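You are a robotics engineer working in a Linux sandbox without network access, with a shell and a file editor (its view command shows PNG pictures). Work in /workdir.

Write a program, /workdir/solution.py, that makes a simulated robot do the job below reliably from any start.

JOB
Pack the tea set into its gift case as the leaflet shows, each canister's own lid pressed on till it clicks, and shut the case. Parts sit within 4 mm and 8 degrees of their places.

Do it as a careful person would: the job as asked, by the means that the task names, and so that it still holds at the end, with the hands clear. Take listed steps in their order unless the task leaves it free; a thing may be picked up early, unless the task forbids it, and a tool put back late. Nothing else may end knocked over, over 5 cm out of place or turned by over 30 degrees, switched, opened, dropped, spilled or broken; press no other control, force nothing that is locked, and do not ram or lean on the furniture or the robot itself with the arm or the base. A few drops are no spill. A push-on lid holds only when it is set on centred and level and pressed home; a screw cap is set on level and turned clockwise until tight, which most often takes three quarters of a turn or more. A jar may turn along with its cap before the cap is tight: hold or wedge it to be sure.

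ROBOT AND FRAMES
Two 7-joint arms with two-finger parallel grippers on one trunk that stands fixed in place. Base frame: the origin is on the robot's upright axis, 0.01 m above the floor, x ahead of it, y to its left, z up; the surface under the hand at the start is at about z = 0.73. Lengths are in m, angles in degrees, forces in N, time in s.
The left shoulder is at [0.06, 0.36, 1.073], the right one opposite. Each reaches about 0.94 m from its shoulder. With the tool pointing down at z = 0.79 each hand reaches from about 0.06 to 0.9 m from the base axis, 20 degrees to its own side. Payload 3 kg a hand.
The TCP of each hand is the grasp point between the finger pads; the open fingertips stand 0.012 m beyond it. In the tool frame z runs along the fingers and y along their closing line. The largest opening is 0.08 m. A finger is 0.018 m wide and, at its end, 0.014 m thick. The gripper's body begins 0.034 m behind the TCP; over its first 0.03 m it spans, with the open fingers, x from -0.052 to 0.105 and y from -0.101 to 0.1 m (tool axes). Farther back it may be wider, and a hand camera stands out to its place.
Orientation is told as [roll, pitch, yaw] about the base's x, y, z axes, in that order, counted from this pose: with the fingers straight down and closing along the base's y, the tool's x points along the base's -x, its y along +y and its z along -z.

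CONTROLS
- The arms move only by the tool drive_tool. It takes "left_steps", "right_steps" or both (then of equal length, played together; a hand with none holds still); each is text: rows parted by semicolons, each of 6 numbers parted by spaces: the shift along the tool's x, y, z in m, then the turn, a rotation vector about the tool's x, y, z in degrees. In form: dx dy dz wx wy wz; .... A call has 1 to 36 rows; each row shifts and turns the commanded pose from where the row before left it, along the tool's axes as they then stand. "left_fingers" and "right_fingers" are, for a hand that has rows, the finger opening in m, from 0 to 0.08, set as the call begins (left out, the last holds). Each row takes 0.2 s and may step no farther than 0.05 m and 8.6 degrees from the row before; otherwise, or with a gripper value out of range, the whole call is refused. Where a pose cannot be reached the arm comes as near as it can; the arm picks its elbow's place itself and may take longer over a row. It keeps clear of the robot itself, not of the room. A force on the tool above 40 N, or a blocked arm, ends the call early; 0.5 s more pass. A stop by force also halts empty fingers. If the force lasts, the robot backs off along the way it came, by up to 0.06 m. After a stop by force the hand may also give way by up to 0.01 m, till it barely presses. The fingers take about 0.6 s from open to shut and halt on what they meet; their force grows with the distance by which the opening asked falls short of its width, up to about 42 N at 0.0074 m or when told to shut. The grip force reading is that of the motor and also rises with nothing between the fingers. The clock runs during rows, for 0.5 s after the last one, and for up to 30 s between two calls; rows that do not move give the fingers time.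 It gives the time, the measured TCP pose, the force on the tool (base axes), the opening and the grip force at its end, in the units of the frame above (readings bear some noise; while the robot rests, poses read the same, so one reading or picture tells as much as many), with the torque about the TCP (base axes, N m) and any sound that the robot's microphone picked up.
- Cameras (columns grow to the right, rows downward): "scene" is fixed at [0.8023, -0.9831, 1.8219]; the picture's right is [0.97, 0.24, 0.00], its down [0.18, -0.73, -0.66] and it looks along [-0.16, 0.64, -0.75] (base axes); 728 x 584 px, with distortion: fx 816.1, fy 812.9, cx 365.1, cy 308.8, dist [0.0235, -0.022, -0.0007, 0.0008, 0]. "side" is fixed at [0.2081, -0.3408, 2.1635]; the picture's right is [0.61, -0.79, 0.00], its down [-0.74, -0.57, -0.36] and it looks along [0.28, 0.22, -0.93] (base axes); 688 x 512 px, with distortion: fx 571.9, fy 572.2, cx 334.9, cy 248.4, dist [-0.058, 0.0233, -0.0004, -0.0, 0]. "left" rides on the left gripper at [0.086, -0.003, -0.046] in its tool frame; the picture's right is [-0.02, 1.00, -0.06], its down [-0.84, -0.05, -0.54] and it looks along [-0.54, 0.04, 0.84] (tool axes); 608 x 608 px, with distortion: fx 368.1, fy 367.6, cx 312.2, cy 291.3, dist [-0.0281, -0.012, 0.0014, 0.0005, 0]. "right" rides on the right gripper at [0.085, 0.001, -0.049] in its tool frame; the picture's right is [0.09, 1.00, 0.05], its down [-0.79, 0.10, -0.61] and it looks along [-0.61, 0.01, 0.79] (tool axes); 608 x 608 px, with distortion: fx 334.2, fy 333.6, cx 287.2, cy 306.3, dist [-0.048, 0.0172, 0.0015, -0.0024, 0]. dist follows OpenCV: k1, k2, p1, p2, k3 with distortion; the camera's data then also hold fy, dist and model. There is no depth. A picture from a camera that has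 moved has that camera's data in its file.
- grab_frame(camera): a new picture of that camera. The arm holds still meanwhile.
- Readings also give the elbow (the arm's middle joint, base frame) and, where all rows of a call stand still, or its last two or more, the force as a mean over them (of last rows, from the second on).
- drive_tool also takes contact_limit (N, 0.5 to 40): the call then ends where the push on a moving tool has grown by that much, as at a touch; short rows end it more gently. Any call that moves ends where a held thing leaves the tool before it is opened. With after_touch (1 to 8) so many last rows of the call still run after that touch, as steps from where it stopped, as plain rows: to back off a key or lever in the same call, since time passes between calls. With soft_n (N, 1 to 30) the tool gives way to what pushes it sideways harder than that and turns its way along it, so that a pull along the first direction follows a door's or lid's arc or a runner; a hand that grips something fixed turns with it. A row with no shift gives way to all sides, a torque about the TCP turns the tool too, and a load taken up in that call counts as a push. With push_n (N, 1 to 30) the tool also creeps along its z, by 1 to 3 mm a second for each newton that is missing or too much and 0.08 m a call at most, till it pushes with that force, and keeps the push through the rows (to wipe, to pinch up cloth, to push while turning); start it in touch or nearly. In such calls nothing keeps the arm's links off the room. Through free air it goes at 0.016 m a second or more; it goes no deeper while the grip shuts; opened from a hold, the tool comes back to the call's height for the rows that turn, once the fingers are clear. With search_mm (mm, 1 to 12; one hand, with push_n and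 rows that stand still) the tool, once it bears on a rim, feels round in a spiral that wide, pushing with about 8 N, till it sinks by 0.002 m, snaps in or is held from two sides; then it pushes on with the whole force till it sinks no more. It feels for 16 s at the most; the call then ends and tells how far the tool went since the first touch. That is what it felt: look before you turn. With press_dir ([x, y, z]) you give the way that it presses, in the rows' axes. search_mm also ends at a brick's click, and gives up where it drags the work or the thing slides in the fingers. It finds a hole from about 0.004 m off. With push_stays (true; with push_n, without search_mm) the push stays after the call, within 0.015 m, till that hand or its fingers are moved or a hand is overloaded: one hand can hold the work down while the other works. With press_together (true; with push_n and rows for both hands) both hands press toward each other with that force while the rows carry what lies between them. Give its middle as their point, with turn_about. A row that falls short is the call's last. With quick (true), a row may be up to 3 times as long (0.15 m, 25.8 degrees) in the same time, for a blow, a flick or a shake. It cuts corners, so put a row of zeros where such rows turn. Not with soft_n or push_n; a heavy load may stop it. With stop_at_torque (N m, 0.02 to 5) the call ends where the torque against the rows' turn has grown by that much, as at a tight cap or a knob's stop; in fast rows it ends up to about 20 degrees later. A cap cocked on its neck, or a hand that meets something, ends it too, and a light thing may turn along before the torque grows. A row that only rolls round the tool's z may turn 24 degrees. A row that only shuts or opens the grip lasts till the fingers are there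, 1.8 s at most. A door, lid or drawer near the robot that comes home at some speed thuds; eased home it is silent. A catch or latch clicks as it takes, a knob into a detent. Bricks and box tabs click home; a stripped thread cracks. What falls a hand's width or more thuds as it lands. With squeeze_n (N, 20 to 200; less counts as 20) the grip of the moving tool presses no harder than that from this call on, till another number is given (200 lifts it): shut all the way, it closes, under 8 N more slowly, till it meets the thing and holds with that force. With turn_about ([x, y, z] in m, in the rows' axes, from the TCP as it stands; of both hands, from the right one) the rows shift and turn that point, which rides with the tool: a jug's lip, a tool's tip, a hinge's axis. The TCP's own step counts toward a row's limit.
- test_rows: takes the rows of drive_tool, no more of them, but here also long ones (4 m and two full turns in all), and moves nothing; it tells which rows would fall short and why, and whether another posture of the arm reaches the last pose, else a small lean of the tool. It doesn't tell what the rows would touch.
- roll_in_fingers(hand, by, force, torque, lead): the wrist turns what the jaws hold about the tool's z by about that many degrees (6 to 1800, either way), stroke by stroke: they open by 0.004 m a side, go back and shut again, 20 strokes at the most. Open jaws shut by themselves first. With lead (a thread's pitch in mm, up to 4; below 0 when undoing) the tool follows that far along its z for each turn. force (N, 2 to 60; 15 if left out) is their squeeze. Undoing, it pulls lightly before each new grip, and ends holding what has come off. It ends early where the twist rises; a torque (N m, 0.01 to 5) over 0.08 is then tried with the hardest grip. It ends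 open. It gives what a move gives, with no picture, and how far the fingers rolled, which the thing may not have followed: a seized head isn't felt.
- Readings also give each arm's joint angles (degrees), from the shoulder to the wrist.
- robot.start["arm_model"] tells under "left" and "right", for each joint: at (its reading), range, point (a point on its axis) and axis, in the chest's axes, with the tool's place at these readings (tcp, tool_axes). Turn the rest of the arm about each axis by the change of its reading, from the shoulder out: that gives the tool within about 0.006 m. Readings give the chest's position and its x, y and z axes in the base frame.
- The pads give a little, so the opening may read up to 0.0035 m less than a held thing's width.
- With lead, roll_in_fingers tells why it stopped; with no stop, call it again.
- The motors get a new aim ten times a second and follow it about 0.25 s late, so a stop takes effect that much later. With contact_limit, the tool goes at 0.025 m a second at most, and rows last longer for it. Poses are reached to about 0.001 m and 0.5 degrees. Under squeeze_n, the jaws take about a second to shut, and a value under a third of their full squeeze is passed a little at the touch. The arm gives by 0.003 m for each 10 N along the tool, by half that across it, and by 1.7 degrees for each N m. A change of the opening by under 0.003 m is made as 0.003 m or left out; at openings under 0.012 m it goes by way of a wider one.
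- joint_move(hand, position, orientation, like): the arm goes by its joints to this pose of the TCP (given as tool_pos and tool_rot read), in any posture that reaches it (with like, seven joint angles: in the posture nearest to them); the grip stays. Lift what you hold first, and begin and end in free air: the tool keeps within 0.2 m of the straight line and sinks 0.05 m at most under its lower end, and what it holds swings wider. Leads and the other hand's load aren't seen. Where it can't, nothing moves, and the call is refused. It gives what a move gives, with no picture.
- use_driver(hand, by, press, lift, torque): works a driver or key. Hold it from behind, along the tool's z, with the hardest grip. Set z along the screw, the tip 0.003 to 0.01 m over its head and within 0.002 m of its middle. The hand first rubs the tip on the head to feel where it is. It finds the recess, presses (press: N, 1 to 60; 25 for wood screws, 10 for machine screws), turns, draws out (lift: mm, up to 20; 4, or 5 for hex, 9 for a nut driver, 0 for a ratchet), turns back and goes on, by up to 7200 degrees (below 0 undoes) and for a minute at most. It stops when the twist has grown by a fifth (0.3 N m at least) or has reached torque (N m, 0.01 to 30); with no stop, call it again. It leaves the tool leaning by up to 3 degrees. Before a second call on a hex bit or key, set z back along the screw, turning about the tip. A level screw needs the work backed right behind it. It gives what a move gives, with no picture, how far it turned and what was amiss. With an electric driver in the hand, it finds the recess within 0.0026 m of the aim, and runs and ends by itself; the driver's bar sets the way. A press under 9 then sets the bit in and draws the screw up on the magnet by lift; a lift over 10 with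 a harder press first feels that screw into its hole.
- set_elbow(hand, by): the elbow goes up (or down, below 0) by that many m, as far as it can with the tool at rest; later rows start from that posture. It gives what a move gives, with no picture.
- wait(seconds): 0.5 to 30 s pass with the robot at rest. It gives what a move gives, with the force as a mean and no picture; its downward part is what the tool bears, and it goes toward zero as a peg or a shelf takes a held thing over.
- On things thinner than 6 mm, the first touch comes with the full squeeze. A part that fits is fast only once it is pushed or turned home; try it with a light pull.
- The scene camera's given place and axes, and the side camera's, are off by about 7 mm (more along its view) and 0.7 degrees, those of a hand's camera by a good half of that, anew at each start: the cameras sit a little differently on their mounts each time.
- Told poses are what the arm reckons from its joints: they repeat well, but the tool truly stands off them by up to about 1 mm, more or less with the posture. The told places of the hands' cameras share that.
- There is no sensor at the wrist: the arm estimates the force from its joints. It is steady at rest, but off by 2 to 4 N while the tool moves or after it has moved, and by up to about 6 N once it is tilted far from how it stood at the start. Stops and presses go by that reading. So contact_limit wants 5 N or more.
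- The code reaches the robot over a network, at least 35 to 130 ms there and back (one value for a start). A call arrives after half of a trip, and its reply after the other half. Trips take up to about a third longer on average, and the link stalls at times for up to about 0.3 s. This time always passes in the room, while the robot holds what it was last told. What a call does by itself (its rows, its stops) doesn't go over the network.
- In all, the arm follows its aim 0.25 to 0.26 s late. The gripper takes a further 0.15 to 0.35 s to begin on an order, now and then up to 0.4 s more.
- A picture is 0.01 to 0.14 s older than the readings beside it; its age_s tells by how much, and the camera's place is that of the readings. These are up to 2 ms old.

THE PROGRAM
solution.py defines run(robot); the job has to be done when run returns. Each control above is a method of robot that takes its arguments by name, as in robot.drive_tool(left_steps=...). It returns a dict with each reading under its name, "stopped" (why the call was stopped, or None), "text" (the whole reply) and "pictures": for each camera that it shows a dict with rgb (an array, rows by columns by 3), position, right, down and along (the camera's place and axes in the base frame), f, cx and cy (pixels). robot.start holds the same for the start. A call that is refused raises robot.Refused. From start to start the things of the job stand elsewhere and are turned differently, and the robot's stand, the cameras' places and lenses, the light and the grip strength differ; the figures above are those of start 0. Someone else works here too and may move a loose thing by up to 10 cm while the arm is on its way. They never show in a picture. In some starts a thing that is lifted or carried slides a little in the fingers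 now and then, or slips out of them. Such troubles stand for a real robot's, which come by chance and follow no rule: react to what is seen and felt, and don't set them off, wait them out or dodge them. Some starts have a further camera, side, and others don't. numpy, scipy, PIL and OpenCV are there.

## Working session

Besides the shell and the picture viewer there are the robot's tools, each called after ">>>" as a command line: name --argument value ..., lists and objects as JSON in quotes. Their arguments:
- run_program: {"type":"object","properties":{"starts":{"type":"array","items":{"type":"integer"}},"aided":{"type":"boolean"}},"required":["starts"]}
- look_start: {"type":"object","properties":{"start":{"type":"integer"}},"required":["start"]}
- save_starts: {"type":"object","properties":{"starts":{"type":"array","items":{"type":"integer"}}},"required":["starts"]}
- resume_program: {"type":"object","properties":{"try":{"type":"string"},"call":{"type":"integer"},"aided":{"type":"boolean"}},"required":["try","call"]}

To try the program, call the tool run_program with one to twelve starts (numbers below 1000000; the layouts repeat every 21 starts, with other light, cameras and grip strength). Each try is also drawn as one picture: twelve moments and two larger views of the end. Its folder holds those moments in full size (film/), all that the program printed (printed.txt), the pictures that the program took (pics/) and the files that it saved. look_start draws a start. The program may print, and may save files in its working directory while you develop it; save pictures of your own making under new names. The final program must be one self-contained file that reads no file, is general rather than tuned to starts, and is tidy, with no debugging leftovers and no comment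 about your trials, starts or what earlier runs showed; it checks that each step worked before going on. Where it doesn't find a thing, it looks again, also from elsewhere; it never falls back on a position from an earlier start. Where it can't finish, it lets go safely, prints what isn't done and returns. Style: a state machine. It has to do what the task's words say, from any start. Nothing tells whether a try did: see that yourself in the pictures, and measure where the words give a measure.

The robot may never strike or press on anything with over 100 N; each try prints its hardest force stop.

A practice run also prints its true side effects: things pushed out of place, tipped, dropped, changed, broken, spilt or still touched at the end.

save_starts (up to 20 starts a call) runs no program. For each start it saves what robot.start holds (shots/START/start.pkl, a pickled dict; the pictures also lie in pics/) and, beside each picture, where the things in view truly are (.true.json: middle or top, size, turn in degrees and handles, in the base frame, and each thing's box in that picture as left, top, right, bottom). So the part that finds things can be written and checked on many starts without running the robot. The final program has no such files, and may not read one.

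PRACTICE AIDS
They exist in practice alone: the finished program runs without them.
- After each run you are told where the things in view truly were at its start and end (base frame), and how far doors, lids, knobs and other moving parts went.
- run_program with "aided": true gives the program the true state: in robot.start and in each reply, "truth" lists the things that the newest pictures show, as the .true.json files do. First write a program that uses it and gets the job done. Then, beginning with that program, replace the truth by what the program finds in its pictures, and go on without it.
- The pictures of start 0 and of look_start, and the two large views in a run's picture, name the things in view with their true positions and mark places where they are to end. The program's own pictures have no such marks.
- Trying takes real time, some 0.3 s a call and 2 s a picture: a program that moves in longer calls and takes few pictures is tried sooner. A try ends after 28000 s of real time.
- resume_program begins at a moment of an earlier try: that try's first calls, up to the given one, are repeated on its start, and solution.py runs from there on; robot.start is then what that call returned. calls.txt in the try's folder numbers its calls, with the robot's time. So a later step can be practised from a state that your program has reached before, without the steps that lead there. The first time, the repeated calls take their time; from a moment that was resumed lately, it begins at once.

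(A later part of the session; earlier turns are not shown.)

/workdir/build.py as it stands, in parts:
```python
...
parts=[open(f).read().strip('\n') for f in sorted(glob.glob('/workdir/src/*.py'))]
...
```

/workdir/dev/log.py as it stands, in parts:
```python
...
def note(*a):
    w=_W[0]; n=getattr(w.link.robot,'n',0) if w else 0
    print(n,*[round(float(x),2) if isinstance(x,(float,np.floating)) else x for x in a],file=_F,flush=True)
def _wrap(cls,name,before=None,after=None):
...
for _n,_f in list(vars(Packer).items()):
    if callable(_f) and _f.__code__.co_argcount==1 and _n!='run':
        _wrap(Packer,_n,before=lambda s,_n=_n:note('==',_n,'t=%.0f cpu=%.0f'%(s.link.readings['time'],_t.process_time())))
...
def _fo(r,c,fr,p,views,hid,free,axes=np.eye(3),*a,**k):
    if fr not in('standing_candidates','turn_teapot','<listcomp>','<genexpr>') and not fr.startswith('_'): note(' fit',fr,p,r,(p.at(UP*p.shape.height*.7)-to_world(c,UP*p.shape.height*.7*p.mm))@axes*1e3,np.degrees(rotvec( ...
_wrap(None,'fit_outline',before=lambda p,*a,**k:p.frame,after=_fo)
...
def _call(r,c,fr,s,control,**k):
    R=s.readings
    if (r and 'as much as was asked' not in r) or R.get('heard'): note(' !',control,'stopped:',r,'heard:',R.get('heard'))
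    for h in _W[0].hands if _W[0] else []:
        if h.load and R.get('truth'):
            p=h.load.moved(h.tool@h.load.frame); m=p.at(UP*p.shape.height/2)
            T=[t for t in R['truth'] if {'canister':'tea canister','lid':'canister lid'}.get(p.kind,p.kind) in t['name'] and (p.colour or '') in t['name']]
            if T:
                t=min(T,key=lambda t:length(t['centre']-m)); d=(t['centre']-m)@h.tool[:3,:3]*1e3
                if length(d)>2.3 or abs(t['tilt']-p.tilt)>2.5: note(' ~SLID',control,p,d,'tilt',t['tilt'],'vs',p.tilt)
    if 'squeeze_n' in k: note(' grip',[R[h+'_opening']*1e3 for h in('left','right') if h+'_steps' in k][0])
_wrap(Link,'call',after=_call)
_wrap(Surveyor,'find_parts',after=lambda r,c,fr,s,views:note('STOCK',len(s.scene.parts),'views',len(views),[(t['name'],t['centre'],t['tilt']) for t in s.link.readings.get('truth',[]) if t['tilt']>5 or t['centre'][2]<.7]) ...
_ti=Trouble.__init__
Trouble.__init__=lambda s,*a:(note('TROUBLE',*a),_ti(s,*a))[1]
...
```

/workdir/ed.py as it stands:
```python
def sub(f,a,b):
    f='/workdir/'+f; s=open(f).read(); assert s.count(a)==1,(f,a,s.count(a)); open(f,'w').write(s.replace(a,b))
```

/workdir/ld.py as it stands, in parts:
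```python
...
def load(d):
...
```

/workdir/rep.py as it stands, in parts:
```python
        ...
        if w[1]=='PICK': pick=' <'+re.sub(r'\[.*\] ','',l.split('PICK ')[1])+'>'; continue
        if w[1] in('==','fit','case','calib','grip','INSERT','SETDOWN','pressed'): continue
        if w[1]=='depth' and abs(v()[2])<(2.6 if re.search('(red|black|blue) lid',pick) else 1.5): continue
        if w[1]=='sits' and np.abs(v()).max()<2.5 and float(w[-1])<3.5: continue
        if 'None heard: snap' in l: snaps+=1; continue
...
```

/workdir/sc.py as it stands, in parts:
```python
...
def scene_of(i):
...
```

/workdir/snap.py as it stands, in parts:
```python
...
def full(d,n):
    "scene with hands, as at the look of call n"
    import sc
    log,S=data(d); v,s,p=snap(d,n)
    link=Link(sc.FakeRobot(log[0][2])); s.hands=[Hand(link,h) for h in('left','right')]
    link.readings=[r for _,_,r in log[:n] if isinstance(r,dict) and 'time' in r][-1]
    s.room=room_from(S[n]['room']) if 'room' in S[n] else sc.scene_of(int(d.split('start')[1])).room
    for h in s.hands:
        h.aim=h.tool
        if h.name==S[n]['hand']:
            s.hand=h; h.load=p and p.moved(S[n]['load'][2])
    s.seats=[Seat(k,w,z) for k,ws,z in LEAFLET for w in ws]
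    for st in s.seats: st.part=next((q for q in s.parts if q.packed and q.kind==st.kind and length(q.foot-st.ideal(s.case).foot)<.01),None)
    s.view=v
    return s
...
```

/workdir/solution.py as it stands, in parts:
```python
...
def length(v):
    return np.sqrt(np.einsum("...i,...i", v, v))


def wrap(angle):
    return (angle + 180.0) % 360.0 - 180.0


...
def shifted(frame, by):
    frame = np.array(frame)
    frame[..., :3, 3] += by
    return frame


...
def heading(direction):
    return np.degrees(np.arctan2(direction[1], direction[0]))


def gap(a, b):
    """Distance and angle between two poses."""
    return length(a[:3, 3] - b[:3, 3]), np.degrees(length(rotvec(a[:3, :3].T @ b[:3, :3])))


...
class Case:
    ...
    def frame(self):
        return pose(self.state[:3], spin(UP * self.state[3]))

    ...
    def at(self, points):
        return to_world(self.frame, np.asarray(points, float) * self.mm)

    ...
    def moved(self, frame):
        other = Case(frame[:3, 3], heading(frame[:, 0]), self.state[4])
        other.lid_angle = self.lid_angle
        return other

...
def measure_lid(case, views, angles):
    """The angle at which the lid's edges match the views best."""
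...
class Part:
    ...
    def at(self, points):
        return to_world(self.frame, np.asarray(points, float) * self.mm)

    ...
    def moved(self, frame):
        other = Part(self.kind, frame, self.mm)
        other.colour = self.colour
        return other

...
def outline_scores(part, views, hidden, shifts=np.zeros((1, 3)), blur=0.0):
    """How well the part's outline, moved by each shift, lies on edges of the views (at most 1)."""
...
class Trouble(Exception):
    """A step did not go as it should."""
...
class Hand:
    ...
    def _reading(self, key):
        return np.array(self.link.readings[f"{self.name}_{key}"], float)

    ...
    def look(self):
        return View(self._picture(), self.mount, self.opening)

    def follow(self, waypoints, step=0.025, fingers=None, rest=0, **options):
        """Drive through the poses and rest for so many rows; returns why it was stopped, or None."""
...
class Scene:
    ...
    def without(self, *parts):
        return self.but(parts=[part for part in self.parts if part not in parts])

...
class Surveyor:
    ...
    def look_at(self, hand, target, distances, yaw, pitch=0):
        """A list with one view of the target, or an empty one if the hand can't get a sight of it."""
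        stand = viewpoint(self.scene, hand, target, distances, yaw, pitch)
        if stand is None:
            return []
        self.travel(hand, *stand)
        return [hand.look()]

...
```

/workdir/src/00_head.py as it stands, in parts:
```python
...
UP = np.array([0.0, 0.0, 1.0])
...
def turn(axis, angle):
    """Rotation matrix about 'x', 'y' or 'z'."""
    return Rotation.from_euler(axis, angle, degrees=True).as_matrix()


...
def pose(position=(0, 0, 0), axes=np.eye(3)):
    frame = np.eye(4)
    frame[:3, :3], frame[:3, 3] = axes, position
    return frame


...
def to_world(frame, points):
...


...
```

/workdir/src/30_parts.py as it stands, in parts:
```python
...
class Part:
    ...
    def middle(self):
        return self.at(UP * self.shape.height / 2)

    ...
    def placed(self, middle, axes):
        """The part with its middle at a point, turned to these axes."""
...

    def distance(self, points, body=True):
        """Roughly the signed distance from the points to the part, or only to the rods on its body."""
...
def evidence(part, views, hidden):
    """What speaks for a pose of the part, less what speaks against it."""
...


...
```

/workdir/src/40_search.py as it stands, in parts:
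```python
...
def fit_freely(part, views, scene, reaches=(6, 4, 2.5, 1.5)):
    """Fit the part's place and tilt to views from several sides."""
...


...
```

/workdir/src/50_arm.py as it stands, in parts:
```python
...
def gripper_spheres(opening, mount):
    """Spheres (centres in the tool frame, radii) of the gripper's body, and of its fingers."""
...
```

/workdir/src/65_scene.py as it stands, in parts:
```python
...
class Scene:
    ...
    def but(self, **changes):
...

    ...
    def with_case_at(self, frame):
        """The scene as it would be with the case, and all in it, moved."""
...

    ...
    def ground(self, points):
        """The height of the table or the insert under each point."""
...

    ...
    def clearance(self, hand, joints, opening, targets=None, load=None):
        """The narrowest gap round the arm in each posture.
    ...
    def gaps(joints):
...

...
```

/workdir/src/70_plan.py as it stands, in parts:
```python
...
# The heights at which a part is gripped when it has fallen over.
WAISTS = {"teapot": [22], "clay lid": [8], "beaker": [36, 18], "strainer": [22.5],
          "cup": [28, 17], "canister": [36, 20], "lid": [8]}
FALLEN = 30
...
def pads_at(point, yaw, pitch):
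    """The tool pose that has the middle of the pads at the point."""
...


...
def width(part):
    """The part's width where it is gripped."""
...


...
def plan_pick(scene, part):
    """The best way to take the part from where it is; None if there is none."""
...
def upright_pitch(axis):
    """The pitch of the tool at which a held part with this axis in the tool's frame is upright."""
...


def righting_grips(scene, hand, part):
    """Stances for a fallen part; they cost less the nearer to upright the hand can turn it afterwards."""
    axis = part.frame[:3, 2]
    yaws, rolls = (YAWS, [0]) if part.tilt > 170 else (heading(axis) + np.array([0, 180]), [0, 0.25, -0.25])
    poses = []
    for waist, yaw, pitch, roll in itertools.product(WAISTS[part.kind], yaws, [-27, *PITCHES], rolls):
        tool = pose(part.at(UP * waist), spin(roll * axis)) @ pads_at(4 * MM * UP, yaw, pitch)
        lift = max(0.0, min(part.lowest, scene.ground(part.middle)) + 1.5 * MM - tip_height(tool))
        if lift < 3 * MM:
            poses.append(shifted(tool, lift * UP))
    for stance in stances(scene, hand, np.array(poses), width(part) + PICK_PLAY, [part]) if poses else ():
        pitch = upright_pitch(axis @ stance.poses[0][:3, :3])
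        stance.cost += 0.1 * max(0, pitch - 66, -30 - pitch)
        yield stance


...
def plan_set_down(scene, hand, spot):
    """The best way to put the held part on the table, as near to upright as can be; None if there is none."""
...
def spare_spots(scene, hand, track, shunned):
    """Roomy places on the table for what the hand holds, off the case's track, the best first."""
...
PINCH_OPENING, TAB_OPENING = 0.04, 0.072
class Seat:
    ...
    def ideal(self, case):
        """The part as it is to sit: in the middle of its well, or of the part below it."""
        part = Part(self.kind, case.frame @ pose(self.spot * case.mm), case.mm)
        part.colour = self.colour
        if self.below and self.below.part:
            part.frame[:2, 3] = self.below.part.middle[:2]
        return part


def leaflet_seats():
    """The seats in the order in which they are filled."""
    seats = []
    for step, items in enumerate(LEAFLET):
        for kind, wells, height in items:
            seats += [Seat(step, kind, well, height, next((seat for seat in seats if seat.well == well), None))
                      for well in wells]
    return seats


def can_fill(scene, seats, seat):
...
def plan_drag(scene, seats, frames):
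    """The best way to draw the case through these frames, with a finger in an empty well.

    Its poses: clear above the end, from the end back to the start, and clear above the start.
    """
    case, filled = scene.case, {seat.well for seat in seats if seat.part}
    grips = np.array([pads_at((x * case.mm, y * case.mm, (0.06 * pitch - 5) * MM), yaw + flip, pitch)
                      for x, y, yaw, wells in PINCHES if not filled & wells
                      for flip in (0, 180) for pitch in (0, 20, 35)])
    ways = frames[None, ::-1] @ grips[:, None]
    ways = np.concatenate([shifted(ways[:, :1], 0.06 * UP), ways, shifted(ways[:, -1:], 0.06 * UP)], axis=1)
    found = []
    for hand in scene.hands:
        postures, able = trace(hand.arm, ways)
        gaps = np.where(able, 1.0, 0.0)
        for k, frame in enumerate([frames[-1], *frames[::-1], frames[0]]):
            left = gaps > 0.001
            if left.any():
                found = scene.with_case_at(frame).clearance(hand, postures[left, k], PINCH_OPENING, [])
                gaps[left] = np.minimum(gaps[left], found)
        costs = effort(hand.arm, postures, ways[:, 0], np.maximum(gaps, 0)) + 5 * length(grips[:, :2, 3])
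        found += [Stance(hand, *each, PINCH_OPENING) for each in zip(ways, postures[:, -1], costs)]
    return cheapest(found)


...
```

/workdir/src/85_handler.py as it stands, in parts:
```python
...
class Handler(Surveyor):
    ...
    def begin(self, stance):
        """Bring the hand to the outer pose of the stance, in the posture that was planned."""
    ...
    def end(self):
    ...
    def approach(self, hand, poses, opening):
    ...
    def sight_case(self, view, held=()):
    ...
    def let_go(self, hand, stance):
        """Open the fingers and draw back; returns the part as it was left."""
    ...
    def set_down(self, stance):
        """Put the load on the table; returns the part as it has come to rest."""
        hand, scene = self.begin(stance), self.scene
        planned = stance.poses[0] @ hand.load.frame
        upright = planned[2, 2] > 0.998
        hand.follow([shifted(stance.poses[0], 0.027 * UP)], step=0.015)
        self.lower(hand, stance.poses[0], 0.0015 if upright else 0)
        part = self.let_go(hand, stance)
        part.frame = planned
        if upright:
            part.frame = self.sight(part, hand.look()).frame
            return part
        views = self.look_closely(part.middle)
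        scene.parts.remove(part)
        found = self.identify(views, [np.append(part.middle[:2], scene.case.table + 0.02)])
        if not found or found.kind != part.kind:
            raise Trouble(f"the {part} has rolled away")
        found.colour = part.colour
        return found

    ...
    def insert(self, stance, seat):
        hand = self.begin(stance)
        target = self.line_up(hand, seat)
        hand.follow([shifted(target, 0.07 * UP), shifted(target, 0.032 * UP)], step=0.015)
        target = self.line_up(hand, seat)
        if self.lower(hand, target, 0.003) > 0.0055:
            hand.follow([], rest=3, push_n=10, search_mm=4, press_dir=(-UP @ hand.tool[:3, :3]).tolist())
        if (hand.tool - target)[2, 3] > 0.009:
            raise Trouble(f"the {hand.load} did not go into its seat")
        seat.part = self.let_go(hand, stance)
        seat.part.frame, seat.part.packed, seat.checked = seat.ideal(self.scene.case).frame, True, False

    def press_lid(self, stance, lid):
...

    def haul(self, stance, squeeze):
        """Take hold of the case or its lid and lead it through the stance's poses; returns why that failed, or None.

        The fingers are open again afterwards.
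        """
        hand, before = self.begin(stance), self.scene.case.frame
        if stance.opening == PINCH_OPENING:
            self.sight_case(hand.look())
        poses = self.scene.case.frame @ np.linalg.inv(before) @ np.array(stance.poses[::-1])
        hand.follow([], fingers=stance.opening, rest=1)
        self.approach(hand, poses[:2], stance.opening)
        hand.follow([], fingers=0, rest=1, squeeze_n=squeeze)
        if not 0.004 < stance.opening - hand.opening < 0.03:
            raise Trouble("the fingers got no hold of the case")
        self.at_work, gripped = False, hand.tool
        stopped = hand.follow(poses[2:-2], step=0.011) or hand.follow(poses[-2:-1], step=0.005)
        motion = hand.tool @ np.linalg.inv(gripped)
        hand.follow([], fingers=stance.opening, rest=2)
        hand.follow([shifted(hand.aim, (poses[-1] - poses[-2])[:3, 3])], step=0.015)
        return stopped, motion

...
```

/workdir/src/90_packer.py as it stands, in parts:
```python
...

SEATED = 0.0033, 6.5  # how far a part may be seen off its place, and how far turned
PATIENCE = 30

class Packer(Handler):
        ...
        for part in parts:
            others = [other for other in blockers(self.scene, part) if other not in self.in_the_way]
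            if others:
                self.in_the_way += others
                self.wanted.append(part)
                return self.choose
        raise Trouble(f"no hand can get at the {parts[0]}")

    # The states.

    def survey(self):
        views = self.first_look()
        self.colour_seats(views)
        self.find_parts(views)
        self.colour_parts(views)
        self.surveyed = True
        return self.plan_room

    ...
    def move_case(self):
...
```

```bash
            part in in_the_way or scene.case.under(part.middle))], []
        if spare and len(self.track):
            self.unpack(spare)
        return self.choose

    def choose(self):
        if self.in_doubt:
            return self.look_again
        if self.in_the_way:
            return self.clear_away
        if len(self.track):
            return self.move_case
        if not self.case_known:
            return self.measure_case
        step = min((seat.step for seat in self.seats if not seat.part), default=len(LEAFLET))
        if not all(seat.checked for seat in self.seats if seat.step < step):
            return self.review
        return self.fetch if step < len(LEAFLET) else self.shut

    def clear_away(self):
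        options = [(stance, part) for part in self.in_the_way for stance in [plan_pick(self.scene, part)] if stance]
        if not options:
            return self.make_room(self.in_the_way)
        stance, self.handled = min(options, key=lambda option: option[0].cost)
        self.pick(self.handled, stance)
        self.in_the_way.remove(self.handled)
        return self.set_aside

    def move_case(self):
        stance = plan_drag(self.scene, self.seats, self.track)
        if not stance:
            raise Trouble("no hand can draw the case")
        self.track, self.case_known = (), False
        self.drag_case(stance)
        return self.choose

    def measure_case(self):
        self.study_case([], 0.2)
        self.case_known = True
        return self.choose

    def fetch(self):
        """Take a part for the next seat: with a grip that can seat it, or else to a better place."""
        seat = next(seat for seat in self.seats if not seat.part)
        parts = [part for part in self.scene.parts if not part.packed and self.seat_for(part) is seat]
        options, self.wanted = [], []
        for part in parts:
            direct, any_way = plan_transfer(self.scene, part, seat.ideal(self.scene.case)), plan_pick(self.scene, part)
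            if direct:
                options.append((direct.cost, part, direct, self.pack))
            if any_way:
                options.append((any_way.cost + 4, part, any_way, self.set_aside))
        if not options:
            return self.make_room(parts)
        _, self.handled, stance, following = min(options, key=lambda option: option[0])
        self.pick(self.handled, stance)
        return following

    def set_aside(self):
        """Put the held part down where it is out of the way and easy to take to its seat."""
        hand, options = self.loaded_hand(), []
        later = self.scene.with_case_at(self.track[-1]) if len(self.track) else self.scene
        seated = self.seat_for(hand.load).ideal(later.case)
        for spot in itertools.islice(spare_spots(self.scene, hand, self.track, self.wanted), 15):
            stance = plan_set_down(self.scene, hand, spot)
            if stance:
                part = hand.load.moved(stance.poses[0] @ hand.load.frame)
                standing = part.moved(pose(spot, turn("z", heading(part.frame[:, 0]))))
                onward = plan_transfer(later.without(*self.in_the_way), standing, seated)
                stance.cost += 0.1 * len(options) + 0.1 * part.tilt + (onward.cost if onward else 10)
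                options.append(stance)
                if cheapest(options).cost < 3.5 + 0.3 * len(options):
                    break
        if not options:
            raise Trouble(f"there is no free place for the {hand.load}")
        self.setbacks += 1
        self.handled = self.set_down(cheapest(options))
        return self.choose

    def pack(self):
        hand = self.loaded_hand()
        seat = self.seat_for(hand.load)
        stance = plan_insertion(self.scene, hand, seat.ideal(self.scene.case))
        if not stance:
            return self.set_aside
        self.link.sounds = ""
        self.insert(stance, seat)
        if seat.kind == "lid" and not self.press_lid(stance, seat.part):
            self.handled = seat.part
            self.unpack(seat)
            raise Trouble(f"the {self.handled} did not click")
        packed = sum(seat.part is not None for seat in self.seats)
        if packed > self.most_packed:
            self.most_packed, self.setbacks = packed, 0
        return self.choose

    def review(self):
        """Look at the uppermost part in each well from several sides; what doesn't sit right counts as lost."""
        scene = self.scene
        views = self.look_closely(scene.case.at(CASE_SIGHT))
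        if not self.locate_case(views):
            raise Trouble("the case is not where it was")
        filled = [seat for seat in self.seats if seat.part]
        for seat in filled:
            seat.checked = any(other.below is seat for other in filled) or self.sits_right(seat, views)
        amiss = [seat.part for seat in filled if not seat.checked]
        for seat in filled:
            if not seat.checked:
                scene.parts.remove(seat.part)
                seat.part = None
        if amiss:
            raise Trouble(f"the {amiss[0]} does not sit right")
        return self.choose

    def sits_right(self, seat, views):
        ideal, others = seat.ideal(self.scene.case), self.scene.without(seat.part)
        seen = ideal.moved(ideal.frame)
        agreeing = fit_freely(seen, views, others, (4, 2.5, 1.5))
        turned = gap(seen.frame, ideal.frame)[1] if seat.kind == "teapot" else seen.tilt
        seat.part.frame = shifted(ideal.frame, (seen.middle - ideal.middle) * (1, 1, 0))
        return agreeing > 0.3 and length(seen.middle - ideal.middle) < SEATED[0] and turned < SEATED[1]

    def shut(self):
        stance = plan_shutting(self.scene)
        if not stance:
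            raise Trouble("no hand can get at the lid of the case")
        self.lower_lid(stance)
        if self.scene.case.lid_angle > 1.5:
            raise Trouble("the lid of the case is still open")
        self.is_shut = True
        return self.finish

    def recover(self):
        """Get clear, put down what is held, and then look at everything again."""
        self.back_out()
        if not self.surveyed:
            return self.survey
        self.in_doubt = True
        return self.set_aside if self.loaded_hand() else self.choose

    def look_again(self):
        scene, views = self.scene, self.second_look()
        scene.parts = [part for part in scene.parts if part.packed or (
            part is not self.handled and still_shows(part, views, scene.without(part).hides))]
        self.search(views)
        self.colour_parts(views)
        self.in_doubt = False
        return self.plan_room

    def finish(self):
        """Let go of what is held, where it touches down, and bring both hands to rest."""
        self.back_out()
        hand = self.loaded_hand()
        if hand:
            height = hand.load.moved(hand.tool @ hand.load.frame).lowest - self.scene.case.table
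            start, hand.load = hand.aim, None
            hand.follow([shifted(start, -height * UP)], step=0.005, contact_limit=TOUCH)
            hand.follow([], fingers=hand.load_width + RELEASE_PLAY, rest=2)
            hand.follow([start])
        for hand in self.hands:
            self.rest(hand)


def run(robot):
    Packer(robot).run()
EOF
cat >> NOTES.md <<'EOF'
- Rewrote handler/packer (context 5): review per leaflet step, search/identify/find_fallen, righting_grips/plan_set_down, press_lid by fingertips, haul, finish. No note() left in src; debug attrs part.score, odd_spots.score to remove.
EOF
```

```text
(no output)
```

```bash
cd /workdir && python3 - <<'EOF'
from ed import sub
s=open('src/85_handler.py').read()
s=s[:s.index('    def haul(')]+'''    def haul(self, stance, poses, squeeze):
        """Take hold at the second pose, lead the way to the last but one and let go; returns the motion made."""
        hand = stance.hand
        hand.follow([], fingers=stance.opening, rest=1)
        self.approach(hand, poses[:2], stance.opening)
        hand.follow([], fingers=0, rest=1, squeeze_n=squeeze)
        if not 0.004 < stance.opening - hand.opening < 0.032:
            raise Trouble("the fingers got no hold of the case")
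        self.at_work, gripped = False, hand.tool
        if not hand.follow(poses[2:-2], step=0.011):
            hand.follow(poses[-2:-1], step=0.005)
        motion = hand.tool @ np.linalg.inv(gripped)
        hand.follow([], fingers=stance.opening, rest=2)
        hand.follow([shifted(hand.aim, (poses[-1] - poses[-2])[:3, 3])], step=0.015)
        return motion

    def drag_case(self, stance, goal):
        hand, scene = self.begin(stance), self.scene
        planned = scene.case.frame
        self.sight_case(hand.look())
        poses = scene.case.frame @ np.linalg.inv(planned) @ np.array(stance.poses[::-1])
        scene.move_case(self.haul(stance, poses, 200) @ scene.case.frame)
        if gap(scene.case.frame, goal)[0] > 0.02:
            raise Trouble("the case did not slide all the way")
        self.end()

    def lower_lid(self, stance):
        hand, case = self.begin(stance), self.scene.case
        self.haul(stance, stance.poses[::-1], 20)
        angles = np.arange(0, case.lid_angle + 3, 0.4)
        case.lid_angle = measure_lid(case, [hand.look()], angles)
        views = [view for aside in (-50, 50)
                 for view in self.look_at(hand, case.at((0, -110, 30)), (0.25, 0.32, 0.4), case.yaw + 90 + aside)]
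        case.lid_angle = measure_lid(case, views or [hand.look()], angles)
        if case.lid_angle > 1.5:
            raise Trouble("the lid of the case is still open")
        self.end()
'''
s=s.replace("[2, 3] > 0.009:","[2, 3] > 0.0065:")
open('src/85_handler.py','w').write(s)
f='src/90_packer.py'
sub(f,'''        self.track, self.case_known = (), False
        self.drag_case(stance)
''','''        goal, self.track, self.case_known = self.track[-1], (), False
        self.drag_case(stance, goal)
''')
sub(f,'''        if self.scene.case.lid_angle > 1.5:
            raise Trouble("the lid of the case is still open")
''','')
sub(f,'''        for seat in filled:
            seat.checked = any(other.below is seat for other in filled) or self.sits_right(seat, views)
        amiss = [seat.part for seat in filled if not seat.checked]
        for seat in filled:
            if not seat.checked:
                scene.parts.remove(seat.part)
                seat.part = None
        if amiss:
            raise Trouble(f"the {amiss[0]} does not sit right")
        return self.choose

    def sits_right(self, seat, views):
        ideal, others = seat.ideal(self.scene.case), self.scene.without(seat.part)
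        seen = ideal.moved(ideal.frame)
        agreeing = fit_freely(seen, views, others, (4, 2.5, 1.5))
        turned = gap(seen.frame, ideal.frame)[1] if seat.kind == "teapot" else seen.tilt
        seat.part.frame = shifted(ideal.frame, (seen.middle - ideal.middle) * (1, 1, 0))
        return agreeing > 0.3 and length(seen.middle - ideal.middle) < SEATED[0] and turned < SEATED[1]
''','''        for seat in filled:
            covered = any(other.below is seat for other in filled)
            seat.checked = covered or seat.kind == "lid" or self.sits_right(seat, views)
        amiss = [seat for seat in filled if not seat.checked]
        for seat in amiss:
            scene.parts.remove(seat.part)
            seat.part = None
        if amiss:
            raise Trouble(f"a {amiss[0].kind} does not sit right")
        return self.choose
''')
sub(f,'''    # The states.
''','''    def sits_right(self, seat, views):
        """Whether the views show the seat's part in its place; notes just where it sits."""
        case = self.scene.case
        seen = seat.ideal(case)
        if fit_freely(seen, views, self.scene.without(seat.part), (4, 2.5, 1.5)) < 0.3 or not seat.holds(seen, case):
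            return False
        seat.fill(seat.part, case, seen.middle)
        return True

    # The states.
''')
sub(f,'''        self.in_doubt = False
        return self.plan_room
''','''        for seat, part in itertools.product(self.seats, scene.parts):
            if not seat.part and seat.kind != "lid" and seat.holds(part, scene.case):
                seat.fill(part, scene.case, part.middle)
                seat.checked = True
        self.in_doubt = False
        return self.plan_room
''')
sub(f,'''SEATED = 0.0033, 6.5  # how far a part may be seen off its place, and how far turned
''','')
sub('src/85_handler.py','''        seat.part = self.let_go(hand, stance)
        seat.part.frame, seat.part.packed, seat.checked = seat.ideal(self.scene.case).frame, True, False
''','''        part = self.let_go(hand, stance)
        seat.fill(part, self.scene.case, seat.ideal(self.scene.case).middle)
''')
sub('src/70_plan.py','''            part.frame[:2, 3] = self.below.part.middle[:2]
        return part
''','''            part.frame[:2, 3] = self.below.part.middle[:2]
        return part

    def holds(self, part, case):
        """Whether the part belongs here and is in place, well within the 4 mm and 8 degrees allowed."""
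        ideal = self.ideal(case)
        turned = gap(part.frame, ideal.frame)[1] if self.kind == "teapot" else part.tilt
        return str(part) == str(ideal) and length(part.middle - ideal.middle) < 0.0033 and turned < 6.5

    def fill(self, part, case, middle):
        self.part, self.checked = part, False
        part.frame, part.packed = self.ideal(case).frame, True
        part.frame[:2, 3] = middle[:2]
''')
s=open('dev/log.py').read()
s=s.replace("and _n!='run':","and _n not in('run','loaded_hand','choose'):")
s=s.replace("('standing_candidates','turn_teapot',","('standing_candidates','turn_teapot','fit_freely','still_shows',")
s=s.replace("_ti=Trouble.__init__",'''def _tr(p):
    T=[t for t in _W[0].link.readings.get('truth') or [] if {'canister':'tea canister','lid':'canister lid'}.get(p.kind,p.kind) in t['name']]
    t=min(T,key=lambda t:length(t['centre']-p.middle),default=None)
    return t and (t['name'],(t['centre']-p.middle)*1e3,t['tilt'])
_wrap(Handler,'lower',after=lambda r,c,fr,s,h,*a:note('depth' if fr=='insert' else ' down',np.array([0,0,r*1e3]),h._reading('ft_force')))
def _ff(r,c,fr,p,views,*a):
    if fr=='sits_right': note('sits',(p.middle-c)*1e3,p,len(views),r,'yaw',wrap(heading(p.frame[:,0])-_W[0].scene.case.yaw),p.tilt)
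_wrap(None,'fit_freely',before=lambda p,*a:p.middle,after=_ff)
_wrap(None,'find_fallen',after=lambda r,c,fr,k,views,sc,spots:note('FALLEN',k,len(views),len(spots),spots[0]*1e3,*([r.middle*1e3,'tilt',r.tilt,'score',outline_scores(r,views,sc.hides)[0],evidence(r,views,sc.hides),*(_tr(r) or ())] if r else [None])))
def _cp(r,c,fr,s,views):
    for p in s.scene.parts:
        t=_tr(p)
        if t and length(t[1])<10 and (p.colour or '') not in t[0]: note('WRONGCOLOUR',p,*t)
_wrap(Packer,'colour_parts',after=_cp)
_wrap(None,'measure_lid',after=lambda r,c,fr,*a:note(' lid' if fr!='lower_lid' else 'LID',r))
_wrap(None,'plan_case_move',after=lambda r,c,fr,sc,*a:r and note('MOVE',(r[0][-1]-sc.case.frame)[:2,3]*1e3,gap(r[0][-1],sc.case.frame)[1],len(r[1])))
_wrap(Packer,'recover',before=lambda s:isinstance(s.last_trouble,Trouble) or note('EXC',''.join(__import__('traceback').format_exception(s.last_trouble))[-700:]))
_ti=Trouble.__init__''')
s=s.replace("    if 'squeeze_n' in k:","    if 'search_mm' in k: note('searched',R['text'].split(']]')[-1].strip())\n    if 'squeeze_n' in k:")
s=s.replace("if length(d)>2.3 or abs(t['tilt']-p.tilt)>2.5:","if length(d)>3.5 or abs(t['tilt']-p.tilt)>6.5:")
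open('dev/log.py','w').write(s)
s=open('rep.py').read()
s=s.replace("'pressed')","'pressed','lid','down')").replace("and float(w[-1])<3.5: continue","and float(w[-1])<3.5 and float(w[-4])>.4: continue").replace("else 1.5)","else 2.6)")
open('rep.py','w').write(s)
EOF
python3 build.py log rec && python3 -m pyflakes solution.py 2>/dev/null | head; cat build.py; cat feas.py | head -40
```

```text
import sys,glob
parts=[open(f).read().strip('\n') for f in sorted(glob.glob('/workdir/src/*.py'))]
open('/workdir/core.py','w').write('\n\n\n'.join(parts)+'\n')
if sys.argv[1:]!=['core']:
    parts+=[open(f'/workdir/dev/{a}.py').read() for a in sys.argv[1:]]
    open('/workdir/solution.py','w').write('\n\n\n'.join(parts).rstrip('\n')+'\n')
from sc import *
import sys
for i in map(int,sys.argv[1:]):
    s=scene_of(i); seats=[Seat(k,w,h) for k,ws,h in LEAFLET for w in ws]; bare=s.but(parts=[]); t=time.time()
    stuck=[p for p in s.parts if not plan_pick(bare,p)]; away=bare.with_case_at(shifted(s.case.frame,(5,0,0)))
    never=[p for p in stuck if not plan_pick(away,p)]
    r=plan_case_move(s,seats); mark=[(p,(0,255,255)) for p in stuck]+[(p,(0,0,255)) for p in never]
    txt=f'{i}: stuck {len(stuck)} never {[(p.kind,p.foot[:2].round(2).tolist()) for p in never]} seats {sum(not can_fill(bare,seats,x) for x in seats)} shut {bool(plan_shutting(bare))}'
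    if r: txt+=f' move {(r[0][-1]-s.case.frame)[:2,3].round(2)} {wrap(heading(r[0][-1][:,0])-s.case.yaw):.0f} clear {len(r[1])}'; mark+=[(p,(0,255,0)) for p in r[1]]
    print(txt,'%.0fs'%(time.time()-t),flush=True)
    cv2.imwrite(f'view/f{i:02d}.png',draw(s,[s.case.moved(r[0][-1])] if r else [],mark,str(i)))
```

```bash
cd /workdir && sed -i 's/seats=\[Seat(k,w,h) for k,ws,h in LEAFLET for w in ws\]/seats=leaflet_seats()/' feas.py && sed -i 's/s.seats=\[Seat(k,w,z) for k,ws,z in LEAFLET for w in ws\]/s.seats=leaflet_seats()/' snap.py && cat > t1.py <<'EOF'
from sc import *
s=scene_of(1).but(parts=[])
for k,tl in [('cup',82),('cup',180),('canister',90),('canister',180),('beaker',89),('beaker',180),('lid',180),('lid',90),('strainer',180),('strainer',59),('strainer',90),('clay lid',140),('clay lid',90),('teapot',180),('teapot',100)]:
    p=Part(k,pose(),s.case.mm).placed(np.array([.5,.45,.8]),turn('z',30)@turn('y',tl)); p.frame=shifted(p.frame,UP*(s.case.table-p.lowest))
    t=time.time(); a=plan_pick(s,p)
    if not a: print(k,tl,None); continue
    h=a.hand; h.load=p.moved(np.linalg.inv(a.poses[0])@p.frame); h.load_width=width(p)
    b=plan_set_down(s,h,next(spare_spots(s,h,(),[]))); q=b and p.moved(b.poses[0]@h.load.frame)
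    L=lambda a:np.degrees(np.arcsin(a.poses[0][2,0]))
    print(k,tl,'w %.0f pick %.0f cost %.1f phi %.0f'%(width(p)*1e3,L(a),a.cost,upright_pitch(h.load.frame[:3,2])),b and 'put %.0f tilt %.0f drop %.1f'%(L(b),q.tilt,(q.lowest-s.case.table)*1e3),'%.1fs'%(time.time()-t))
EOF
python3 t1.py; (python3 feas.py 0 1 2 3 4 5 6 7 8 9 > f1.txt & python3 feas.py 10 11 12 13 14 15 16 17 18 19 > f2.txt; wait); cat f1.txt f2.txt
```

```text
cup 82 w 46 pick 48 cost 2.6 phi -32 put -29 tilt 3 drop 0.0 0.1s
cup 180 w 46 pick 57 cost 11.7 phi -123 put -32 tilt 91 drop 0.0 0.2s
canister 90 w 46 pick 48 cost 3.5 phi -40 put -36 tilt 4 drop 0.0 0.1s
canister 180 w 46 pick 57 cost 11.7 phi -123 put -32 tilt 91 drop 0.0 0.2s
beaker 89 w 55 pick 48 cost 3.7 phi -39 put -36 tilt 3 drop -0.0 0.1s
beaker 180 w 55 pick 57 cost 11.9 phi -123 put -32 tilt 91 drop 0.0 0.2s
lid 180 w 46 pick 43 cost 12.5 phi -137 put -32 tilt 105 drop 0.0 0.1s
lid 90 w 46 pick 48 cost 3.0 phi -40 put -29 tilt 11 drop 0.4 0.1s
strainer 180 None
strainer 59 w 59 pick 41 cost 2.1 phi -16 put -16 tilt 0 drop 0.0 0.0s
strainer 90 w 59 pick 41 cost 3.5 phi -47 put -32 tilt 15 drop 0.0 0.1s
clay lid 140 w 48 pick 50 cost 8.2 phi -90 put -32 tilt 58 drop -0.0 0.1s
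clay lid 90 w 48 pick 48 cost 2.9 phi -40 put -29 tilt 11 drop 1.2 0.1s
teapot 180 w 70 pick 43 cost 13.4 phi -137 put -36 tilt 101 drop 0.0 0.1s
teapot 100 NoneTraceback (most recent call last):
  File "/workdir/feas.py", line 7, in <module>
    r=plan_case_move(s,seats); mark=[(p,(0,255,255)) for p in stuck]+[(p,(0,0,255)) for p in never]
  File "/workdir/core.py", line 1815, in plan_case_move
    if plan_drag(scene.without(*set(loose) - set(stuck)), seats, tracks[k]):
       ~~~~~~~~~^^^^^^^^^^^^^^^^^^^^^^^^^^^^^^^^^^^^^^^^^^^^^^^^^^^^^^^^^^^
  File "/workdir/core.py", line 1747, in plan_drag
    found += [Stance(hand, *each, PINCH_OPENING) for each in zip(ways, postures[:, -1], costs)]
numpy._core._exceptions._UFuncOutputCastingError: Cannot cast ufunc 'add' output from dtype('O') to dtype('float64') with casting rule 'same_kind'
Traceback (most recent call last):
  File "/workdir/feas.py", line 7, in <module>
    r=plan_case_move(s,seats); mark=[(p,(0,255,255)) for p in stuck]+[(p,(0,0,255)) for p in never]
  File "/workdir/core.py", line 1815, in plan_case_move
    if plan_drag(scene.without(*set(loose) - set(stuck)), seats, tracks[k]):
       ~~~~~~~~~^^^^^^^^^^^^^^^^^^^^^^^^^^^^^^^^^^^^^^^^^^^^^^^^^^^^^^^^^^^
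  File "/workdir/core.py", line 1747, in plan_drag
    found += [Stance(hand, *each, PINCH_OPENING) for each in zip(ways, postures[:, -1], costs)]
numpy._core._exceptions._UFuncOutputCastingError: Cannot cast ufunc 'add' output from dtype('O') to dtype('float64') with casting rule 'same_kind'
```

```bash
cd /workdir && python3 - <<'EOF'
from ed import sub
f='src/70_plan.py'
sub(f,'''                found = scene.with_case_at(frame).clearance(hand, postures[left, k], PINCH_OPENING, [])
                gaps[left] = np.minimum(gaps[left], found)
''','''                there = scene.with_case_at(frame)
                gaps[left] = np.minimum(gaps[left], there.clearance(hand, postures[left, k], PINCH_OPENING, []))
''')
EOF
python3 build.py core; cat > t2.py <<'EOF'
from sc import *
for i in (1,2,3,4,5):
  s=scene_of(i).but(parts=[])
  for h in s.hands:
    (b,r),_=gripper_spheres(.05,h.mount)
    print(i,h.mount.told[:3,3].round(3),{p:int(round(-(to_world(pads_at((0,0,0),0,p),b)[:,2]-r).min()*1e3+2)) for p in(-36,-32,-28,-24,-20,50,53,57,60,63,66)})
s=scene_of(1).but(parts=[])
p=Part('strainer',pose(),s.case.mm).placed(np.array([.5,.45,.8]),turn('z',30)@turn('y',180)); p.frame=shifted(p.frame,UP*(s.case.table-p.lowest))
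print(p.tilt,p.lowest,s.case.table,s.ground(p.middle),len(list(righting_grips(s,s.hands[0],p))),s.distance(p.middle[None]))
EOF
python3 t2.py
```

```text
1 [ 0.087 -0.005 -0.049] {-36: 28, -32: 20, -28: 12, -24: 4, -20: -4, 50: 10, 53: 14, 57: 19, 60: 23, 63: 26, 66: 30}
1 [ 0.087 -0.003 -0.05 ] {-36: 26, -32: 18, -28: 10, -24: 2, -20: -6, 50: 10, 53: 14, 57: 19, 60: 23, 63: 26, 66: 30}
2 [ 0.087  0.005 -0.046] {-36: 30, -32: 22, -28: 14, -24: 6, -20: -1, 50: 10, 53: 14, 57: 19, 60: 23, 63: 26, 66: 30}
2 [ 0.085 -0.001 -0.046] {-36: 28, -32: 20, -28: 12, -24: 4, -20: -3, 50: 10, 53: 14, 57: 19, 60: 23, 63: 26, 66: 30}
3 [ 0.086 -0.001 -0.046] {-36: 30, -32: 22, -28: 14, -24: 6, -20: -1, 50: 10, 53: 14, 57: 19, 60: 23, 63: 26, 66: 30}
3 [ 0.086 -0.005 -0.047] {-36: 28, -32: 20, -28: 12, -24: 4, -20: -3, 50: 10, 53: 14, 57: 19, 60: 23, 63: 26, 66: 30}
4 [ 0.089  0.001 -0.045] {-36: 31, -32: 23, -28: 15, -24: 7, -20: -1, 50: 10, 53: 14, 57: 19, 60: 23, 63: 26, 66: 30}
4 [ 0.086 -0.002 -0.048] {-36: 27, -32: 19, -28: 11, -24: 4, -20: -4, 50: 10, 53: 14, 57: 19, 60: 23, 63: 26, 66: 30}
5 [ 0.09   0.003 -0.049] {-36: 30, -32: 21, -28: 13, -24: 5, -20: -3, 50: 10, 53: 14, 57: 19, 60: 23, 63: 26, 66: 30}
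5 [ 0.084 -0.001 -0.045] {-36: 28, -32: 21, -28: 13, -24: 5, -20: -2, 50: 10, 53: 14, 57: 19, 60: 23, 63: 26, 66: 30}
180.0 0.7351016423973593 0.7351016423973593 0.7351016423973593 36 [0.0948]
```

```bash
cd /workdir && python3 - <<'EOF'
from ed import sub
f='src/70_plan.py'
sub(f,'''"strainer": [22.5],
          "cup": [28, 17], "canister": [36, 20], "lid": [8]}''','''"strainer": [22.5, 19],
          "cup": [28, 17], "canister": [36, 20], "lid": [8, 2]}''')
sub(f,"0.1 * max(0, pitch - 66, -30 - pitch)","0.1 * max(0, pitch - 60, -34 - pitch)")
EOF
python3 build.py core; sed -i 's/^s=scene_of(1).but(parts=\[\])/s=scene_of(2).but(parts=[]); s=s.with_case_at(shifted(s.case.frame,(5,0,0)))/; s/\[.5,.45,.8\]/[.55,.2,.8]/' t1.py; python3 t1.py; (python3 feas.py 0 1 2 3 4 5 6 7 8 9 > f1.txt & python3 feas.py 10 11 12 13 14 15 16 17 18 19 > f2.txt; wait); cat f1.txt f2.txt
```

```text
cup 82 w 47 pick -24 cost 1.6 phi 58 put 58 tilt 0 drop 0.0 0.1s
cup 180 w 47 pick -27 cost 10.8 phi 153 put 60 tilt 93 drop 0.0 0.4s
canister 90 w 47 pick -27 cost 1.9 phi 63 put 60 tilt 3 drop 0.0 0.1s
canister 180 w 47 pick -27 cost 10.9 phi 153 put 60 tilt 93 drop 0.0 0.4s
beaker 89 w 56 pick -27 cost 2.2 phi 62 put 62 tilt 0 drop 0.0 0.1s
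beaker 180 w 56 pick -27 cost 10.8 phi 153 put 63 tilt 90 drop 0.0 0.4s
lid 180 w 47 pick -24 cost 11.1 phi 156 put 60 tilt 96 drop -0.0 0.4s
lid 90 w 47 pick -27 cost 1.8 phi 63 put 53 tilt 10 drop 0.9 0.1s
strainer 180 w 60 pick -24 cost 11.4 phi 156 put 66 tilt 90 drop 0.0 0.3s
strainer 59 w 60 pick 0 cost 1.1 phi 59 put 59 tilt 0 drop 0.0 0.1s
strainer 90 w 60 pick -27 cost 1.9 phi 63 put 60 tilt 3 drop 0.0 0.1s
clay lid 140 w 50 pick -27 cost 7.0 phi 113 put 57 tilt 56 drop 0.0 0.1s
clay lid 90 w 50 pick -27 cost 1.8 phi 63 put 53 tilt 10 drop 1.6 0.1s
teapot 180 w 72 pick -27 cost 10.9 phi 153 put 70 tilt 83 drop 0.0 0.2s
teapot 100 w 72 pick 41 cost 11.4 phi 143 put 70 tilt 73 drop -0.0 0.1s
0: stuck 3 never [] seats 0 shut True move [-0.16  0.08] 0 clear 1 15s
1: stuck 0 never [] seats 0 shut True 3s
2: stuck 1 never [] seats 7 shut False move [-0.28 -0.12] 0 clear 5 9s
3: stuck 1 never [] seats 0 shut True move [-0.04  0.04] -105 clear 0 33s
4: stuck 0 never [] seats 9 shut True move [0.04 0.  ] 75 clear 1 8s
5: stuck 2 never [] seats 0 shut True move [-0.16  0.  ] 90 clear 2 96s
6: stuck 0 never [] seats 4 shut True move [-0.  0.] 15 clear 1 5s
7: stuck 2 never [] seats 0 shut False move [-0.   -0.16] -15 clear 4 81s
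8: stuck 2 never [] seats 0 shut True move [-0.04  0.  ] -75 clear 1 41s
9: stuck 2 never [] seats 5 shut True move [-0.08  0.16] 45 clear 3 30s
10: stuck 0 never [] seats 9 shut False move [-0.16  0.  ] -15 clear 4 7s
11: stuck 1 never [] seats 1 shut True move [-0.  -0.2] 0 clear 3 27s
12: stuck 2 never [] seats 15 shut False move [-0.28  0.  ] 75 clear 5 42s
13: stuck 3 never [] seats 0 shut True move [-0.04 -0.12] -90 clear 3 133s
14: stuck 2 never [] seats 0 shut True move [ 0.04 -0.04] 60 clear 0 21s
15: stuck 2 never [] seats 0 shut True move [-0.16  0.08] 0 clear 4 22s
16: stuck 2 never [] seats 0 shut True move [-0.04  0.  ] 90 clear 2 43s
17: stuck 1 never [] seats 5 shut True move [-0.12 -0.08] 0 clear 3 17s
18: stuck 2 never [] seats 0 shut True move [-0.08  0.12] 30 clear 3 34s
19: stuck 2 never [] seats 0 shut True move [-0.04  0.16] 15 clear 3 36s
```

```bash
cd /workdir && python3 build.py log rec && python3 -c "import ast;ast.parse(open('solution.py').read())"
```

```text
(no output)
```

>>> run_program --starts '[13,14,15]' --aided true

```text
start 13: the program ran to its end; ended at 1518 s after 816 calls; force stops 0; side effects: none; picture: runs/018_start13/film.png
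truly, at the start (base frame, m): wooden gift case middle [0.615, 0.007, 0.751], turned -61.0 degrees; small clay teapot middle [0.387, 0.225, 0.759], turned 95.0 degrees; small clay lid middle [0.88, -0.063, 0.748], turned -80.0 degrees; green serving beaker middle [0.588, 0.235, 0.762], turned -28.0 degrees; tea strainer middle [0.378, 0.084, 0.749], turned 37.0 degrees; white tasting cup middle [0.794, 0.219, 0.756], turned -39.0 degrees; white tasting cup middle [0.804, -0.243, 0.756], turned -77.0 degrees; white tasting cup middle [0.881, 0.041, 0.756], turned -78.0 degrees; green tasting cup middle [0.562, -0.261, 0.756], turned -77.0 degrees; green tasting cup middle [0.478, 0.336, 0.756], turned -165.0 degrees; green tasting cup middle [0.694, 0.274, 0.756], turned 56.0 degrees; red tea canister middle [0.41, 0.459, 0.764], turned -13.0 degrees; black tea canister middle [0.667, 0.33, 0.764], turned 46.0 degrees; blue tea canister middle [0.409, -0.22, 0.764], turned -9.0 degrees; red canister lid middle [0.739, 0.462, 0.743], turned -109.0 degrees; black canister lid middle [0.35, -0.223, 0.743], turned -114.0 degrees
truly, at the end (base frame, m): wooden gift case middle [0.577, -0.113, 0.751], turned -151.0 degrees; small clay teapot middle [0.677, -0.131, 0.769], turned -150.0 degrees; small clay lid middle [0.678, -0.132, 0.799], turned -171.0 degrees; green serving beaker middle [0.577, -0.189, 0.772], turned -69.0 degrees; tea strainer middle [0.576, -0.188, 0.795], turned -56.0 degrees; white tasting cup middle [0.404, 0.09, 0.756], turned 118.0 degrees; white tasting cup middle [0.666, -0.05, 0.766], turned -28.0 degrees; white tasting cup middle [0.543, -0.118, 0.766], turned 127.0 degrees; green tasting cup middle [0.512, -0.06, 0.766], turned 2.0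 degrees; green tasting cup middle [0.573, -0.026, 0.766], turned 164.0 degrees; green tasting cup middle [0.634, 0.008, 0.766], turned 75.0 degrees; red tea canister middle [0.41, 0.459, 0.764], turned -13.0 degrees; black tea canister middle [0.667, 0.33, 0.764], turned 46.0 degrees; blue tea canister middle [0.409, -0.22, 0.764], turned -9.0 degrees; red canister lid middle [0.739, 0.462, 0.743], turned -109.0 degrees; black canister lid middle [0.35, -0.223, 0.743], turned -114.0 degrees
Not done: the white cup did not go into its seat. Not packed: white cup, red canister, black canister, blue canister, red lid, black lid, blue lid. The case is not shut.

start 14: the program ran to its end; ended at 1194 s after 702 calls; force stops 0; side effects: none; picture: runs/018_start14/film.png
truly, at the start (base frame, m): wooden gift case middle [0.582, 0.046, 0.756], turned -83.0 degrees; small clay teapot middle [0.437, 0.298, 0.764], turned 11.0 degrees; small clay lid middle [0.868, -0.042, 0.753], turned 39.0 degrees; green serving beaker middle [0.766, -0.148, 0.767], turned -42.0 degrees; tea strainer middle [0.873, -0.181, 0.754], turned -55.0 degrees; white tasting cup middle [0.467, -0.365, 0.761], turned -137.0 degrees; white tasting cup middle [0.751, -0.286, 0.761], turned 157.0 degrees; white tasting cup middle [0.435, 0.4, 0.761], turned 62.0 degrees; green tasting cup middle [0.702, -0.323, 0.761], turned 70.0 degrees; green tasting cup middle [0.751, 0.313, 0.761], turned 71.0 degrees; green tasting cup middle [0.678, 0.28, 0.761], turned -161.0 degrees; red tea canister middle [0.684, -0.194, 0.769], turned -74.0 degrees; black tea canister middle [0.665, 0.342, 0.769], turned -169.0 degrees; blue tea canister middle [0.388, 0.043, 0.769], turned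 4.0 degrees; red canister lid middle [0.393, -0.055, 0.749], turned -54.0 degrees; black canister lid middle [0.588, -0.204, 0.749], turned 141.0 degrees
truly, at the end (base frame, m): wooden gift case middle [0.623, 0.004, 0.756], turned -23.0 degrees; small clay teapot middle [0.577, 0.092, 0.774], turned -23.0 degrees; small clay lid middle [0.578, 0.092, 0.803], turned -65.0 degrees; green serving beaker middle [0.684, 0.05, 0.777], turned 25.0 degrees; tea strainer middle [0.683, 0.05, 0.799], turned 102.0 degrees; white tasting cup middle [0.647, -0.018, 0.77], turned 160.0 degrees; white tasting cup middle [0.585, 0.007, 0.77], turned 114.0 degrees; white tasting cup middle [0.522, 0.035, 0.77], turned 45.0 degrees; green tasting cup middle [0.497, -0.025, 0.77], turned 117.0 degrees; green tasting cup middle [0.559, -0.052, 0.77], turned -129.0 degrees; green tasting cup middle [0.622, -0.078, 0.77], turned 58.0 degrees; red tea canister middle [0.749, 0.028, 0.779], turned -87.0 degrees; black tea canister middle [0.722, -0.037, 0.779], turned 79.0 degrees; blue tea canister middle [0.694, -0.102, 0.779], turned -29.0 degrees; red canister lid middle [0.749, 0.028, 0.805], turned -17.0 degrees; black canister lid middle [0.722, -0.037, 0.805], turned 138.0 degrees

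start 15: the program ran to its end; ended at 1659 s after 913 calls; force stops 0; side effects: none; picture: runs/018_start15/film.png
truly, at the start (base frame, m): wooden gift case middle [0.627, 0.009, 0.762], turned -109.0 degrees; small clay teapot middle [0.388, 0.203, 0.769], turned 102.0 degrees; small clay lid middle [0.507, 0.492, 0.758], turned -169.0 degrees; green serving beaker middle [0.539, -0.186, 0.773], turned 178.0 degrees; tea strainer middle [0.752, -0.354, 0.759], turned 133.0 degrees; white tasting cup middle [0.747, 0.317, 0.766], turned -89.0 degrees; white tasting cup middle [0.445, 0.349, 0.766], turned 168.0 degrees; white tasting cup middle [0.743, 0.212, 0.766], turned 126.0 degrees; green tasting cup middle [0.894, -0.041, 0.766], turned 34.0 degrees; green tasting cup middle [0.821, 0.165, 0.766], turned -95.0 degrees; green tasting cup middle [0.547, -0.317, 0.766], turned -151.0 degrees; red tea canister middle [0.66, -0.248, 0.775], turned -32.0 degrees; black tea canister middle [0.73, 0.434, 0.775], turned -29.0 degrees; blue tea canister middle [0.664, 0.221, 0.775], turned -56.0 degrees; red canister lid middle [0.819, -0.151, 0.754], turned -124.0 degrees; black canister lid middle [0.401, -0.221, 0.754], turned 138.0 degrees
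truly, at the end (base frame, m): wooden gift case middle [0.425, 0.091, 0.762], turned -168.0 degrees; small clay teapot middle [0.516, 0.044, 0.779], turned -166.0 degrees; small clay lid middle [0.515, 0.044, 0.809], turned 123.0 degrees; green serving beaker middle [0.401, 0.017, 0.783], turned -54.0 degrees; tea strainer middle [0.4, 0.017, 0.806], turned 15.0 degrees; white tasting cup middle [0.529, 0.125, 0.776], turned -38.0 degrees; white tasting cup middle [0.46, 0.11, 0.776], turned 159.0 degrees; white tasting cup middle [0.378, 0.16, 0.776], turned 121.0 degrees; green tasting cup middle [0.391, 0.096, 0.776], turned 58.0 degrees; green tasting cup middle [0.446, 0.175, 0.776], turned -128.0 degrees; green tasting cup middle [0.515, 0.191, 0.776], turned -90.0 degrees; red tea canister middle [0.332, -0.002, 0.785], turned 100.0 degrees; black tea canister middle [0.318, 0.068, 0.785], turned 63.0 degrees; blue tea canister middle [0.302, 0.138, 0.785], turned -84.0 degrees; red canister lid middle [0.332, -0.002, 0.812], turned 18.0 degrees; black canister lid middle [0.318, 0.068, 0.812], turned -59.0 degrees
```

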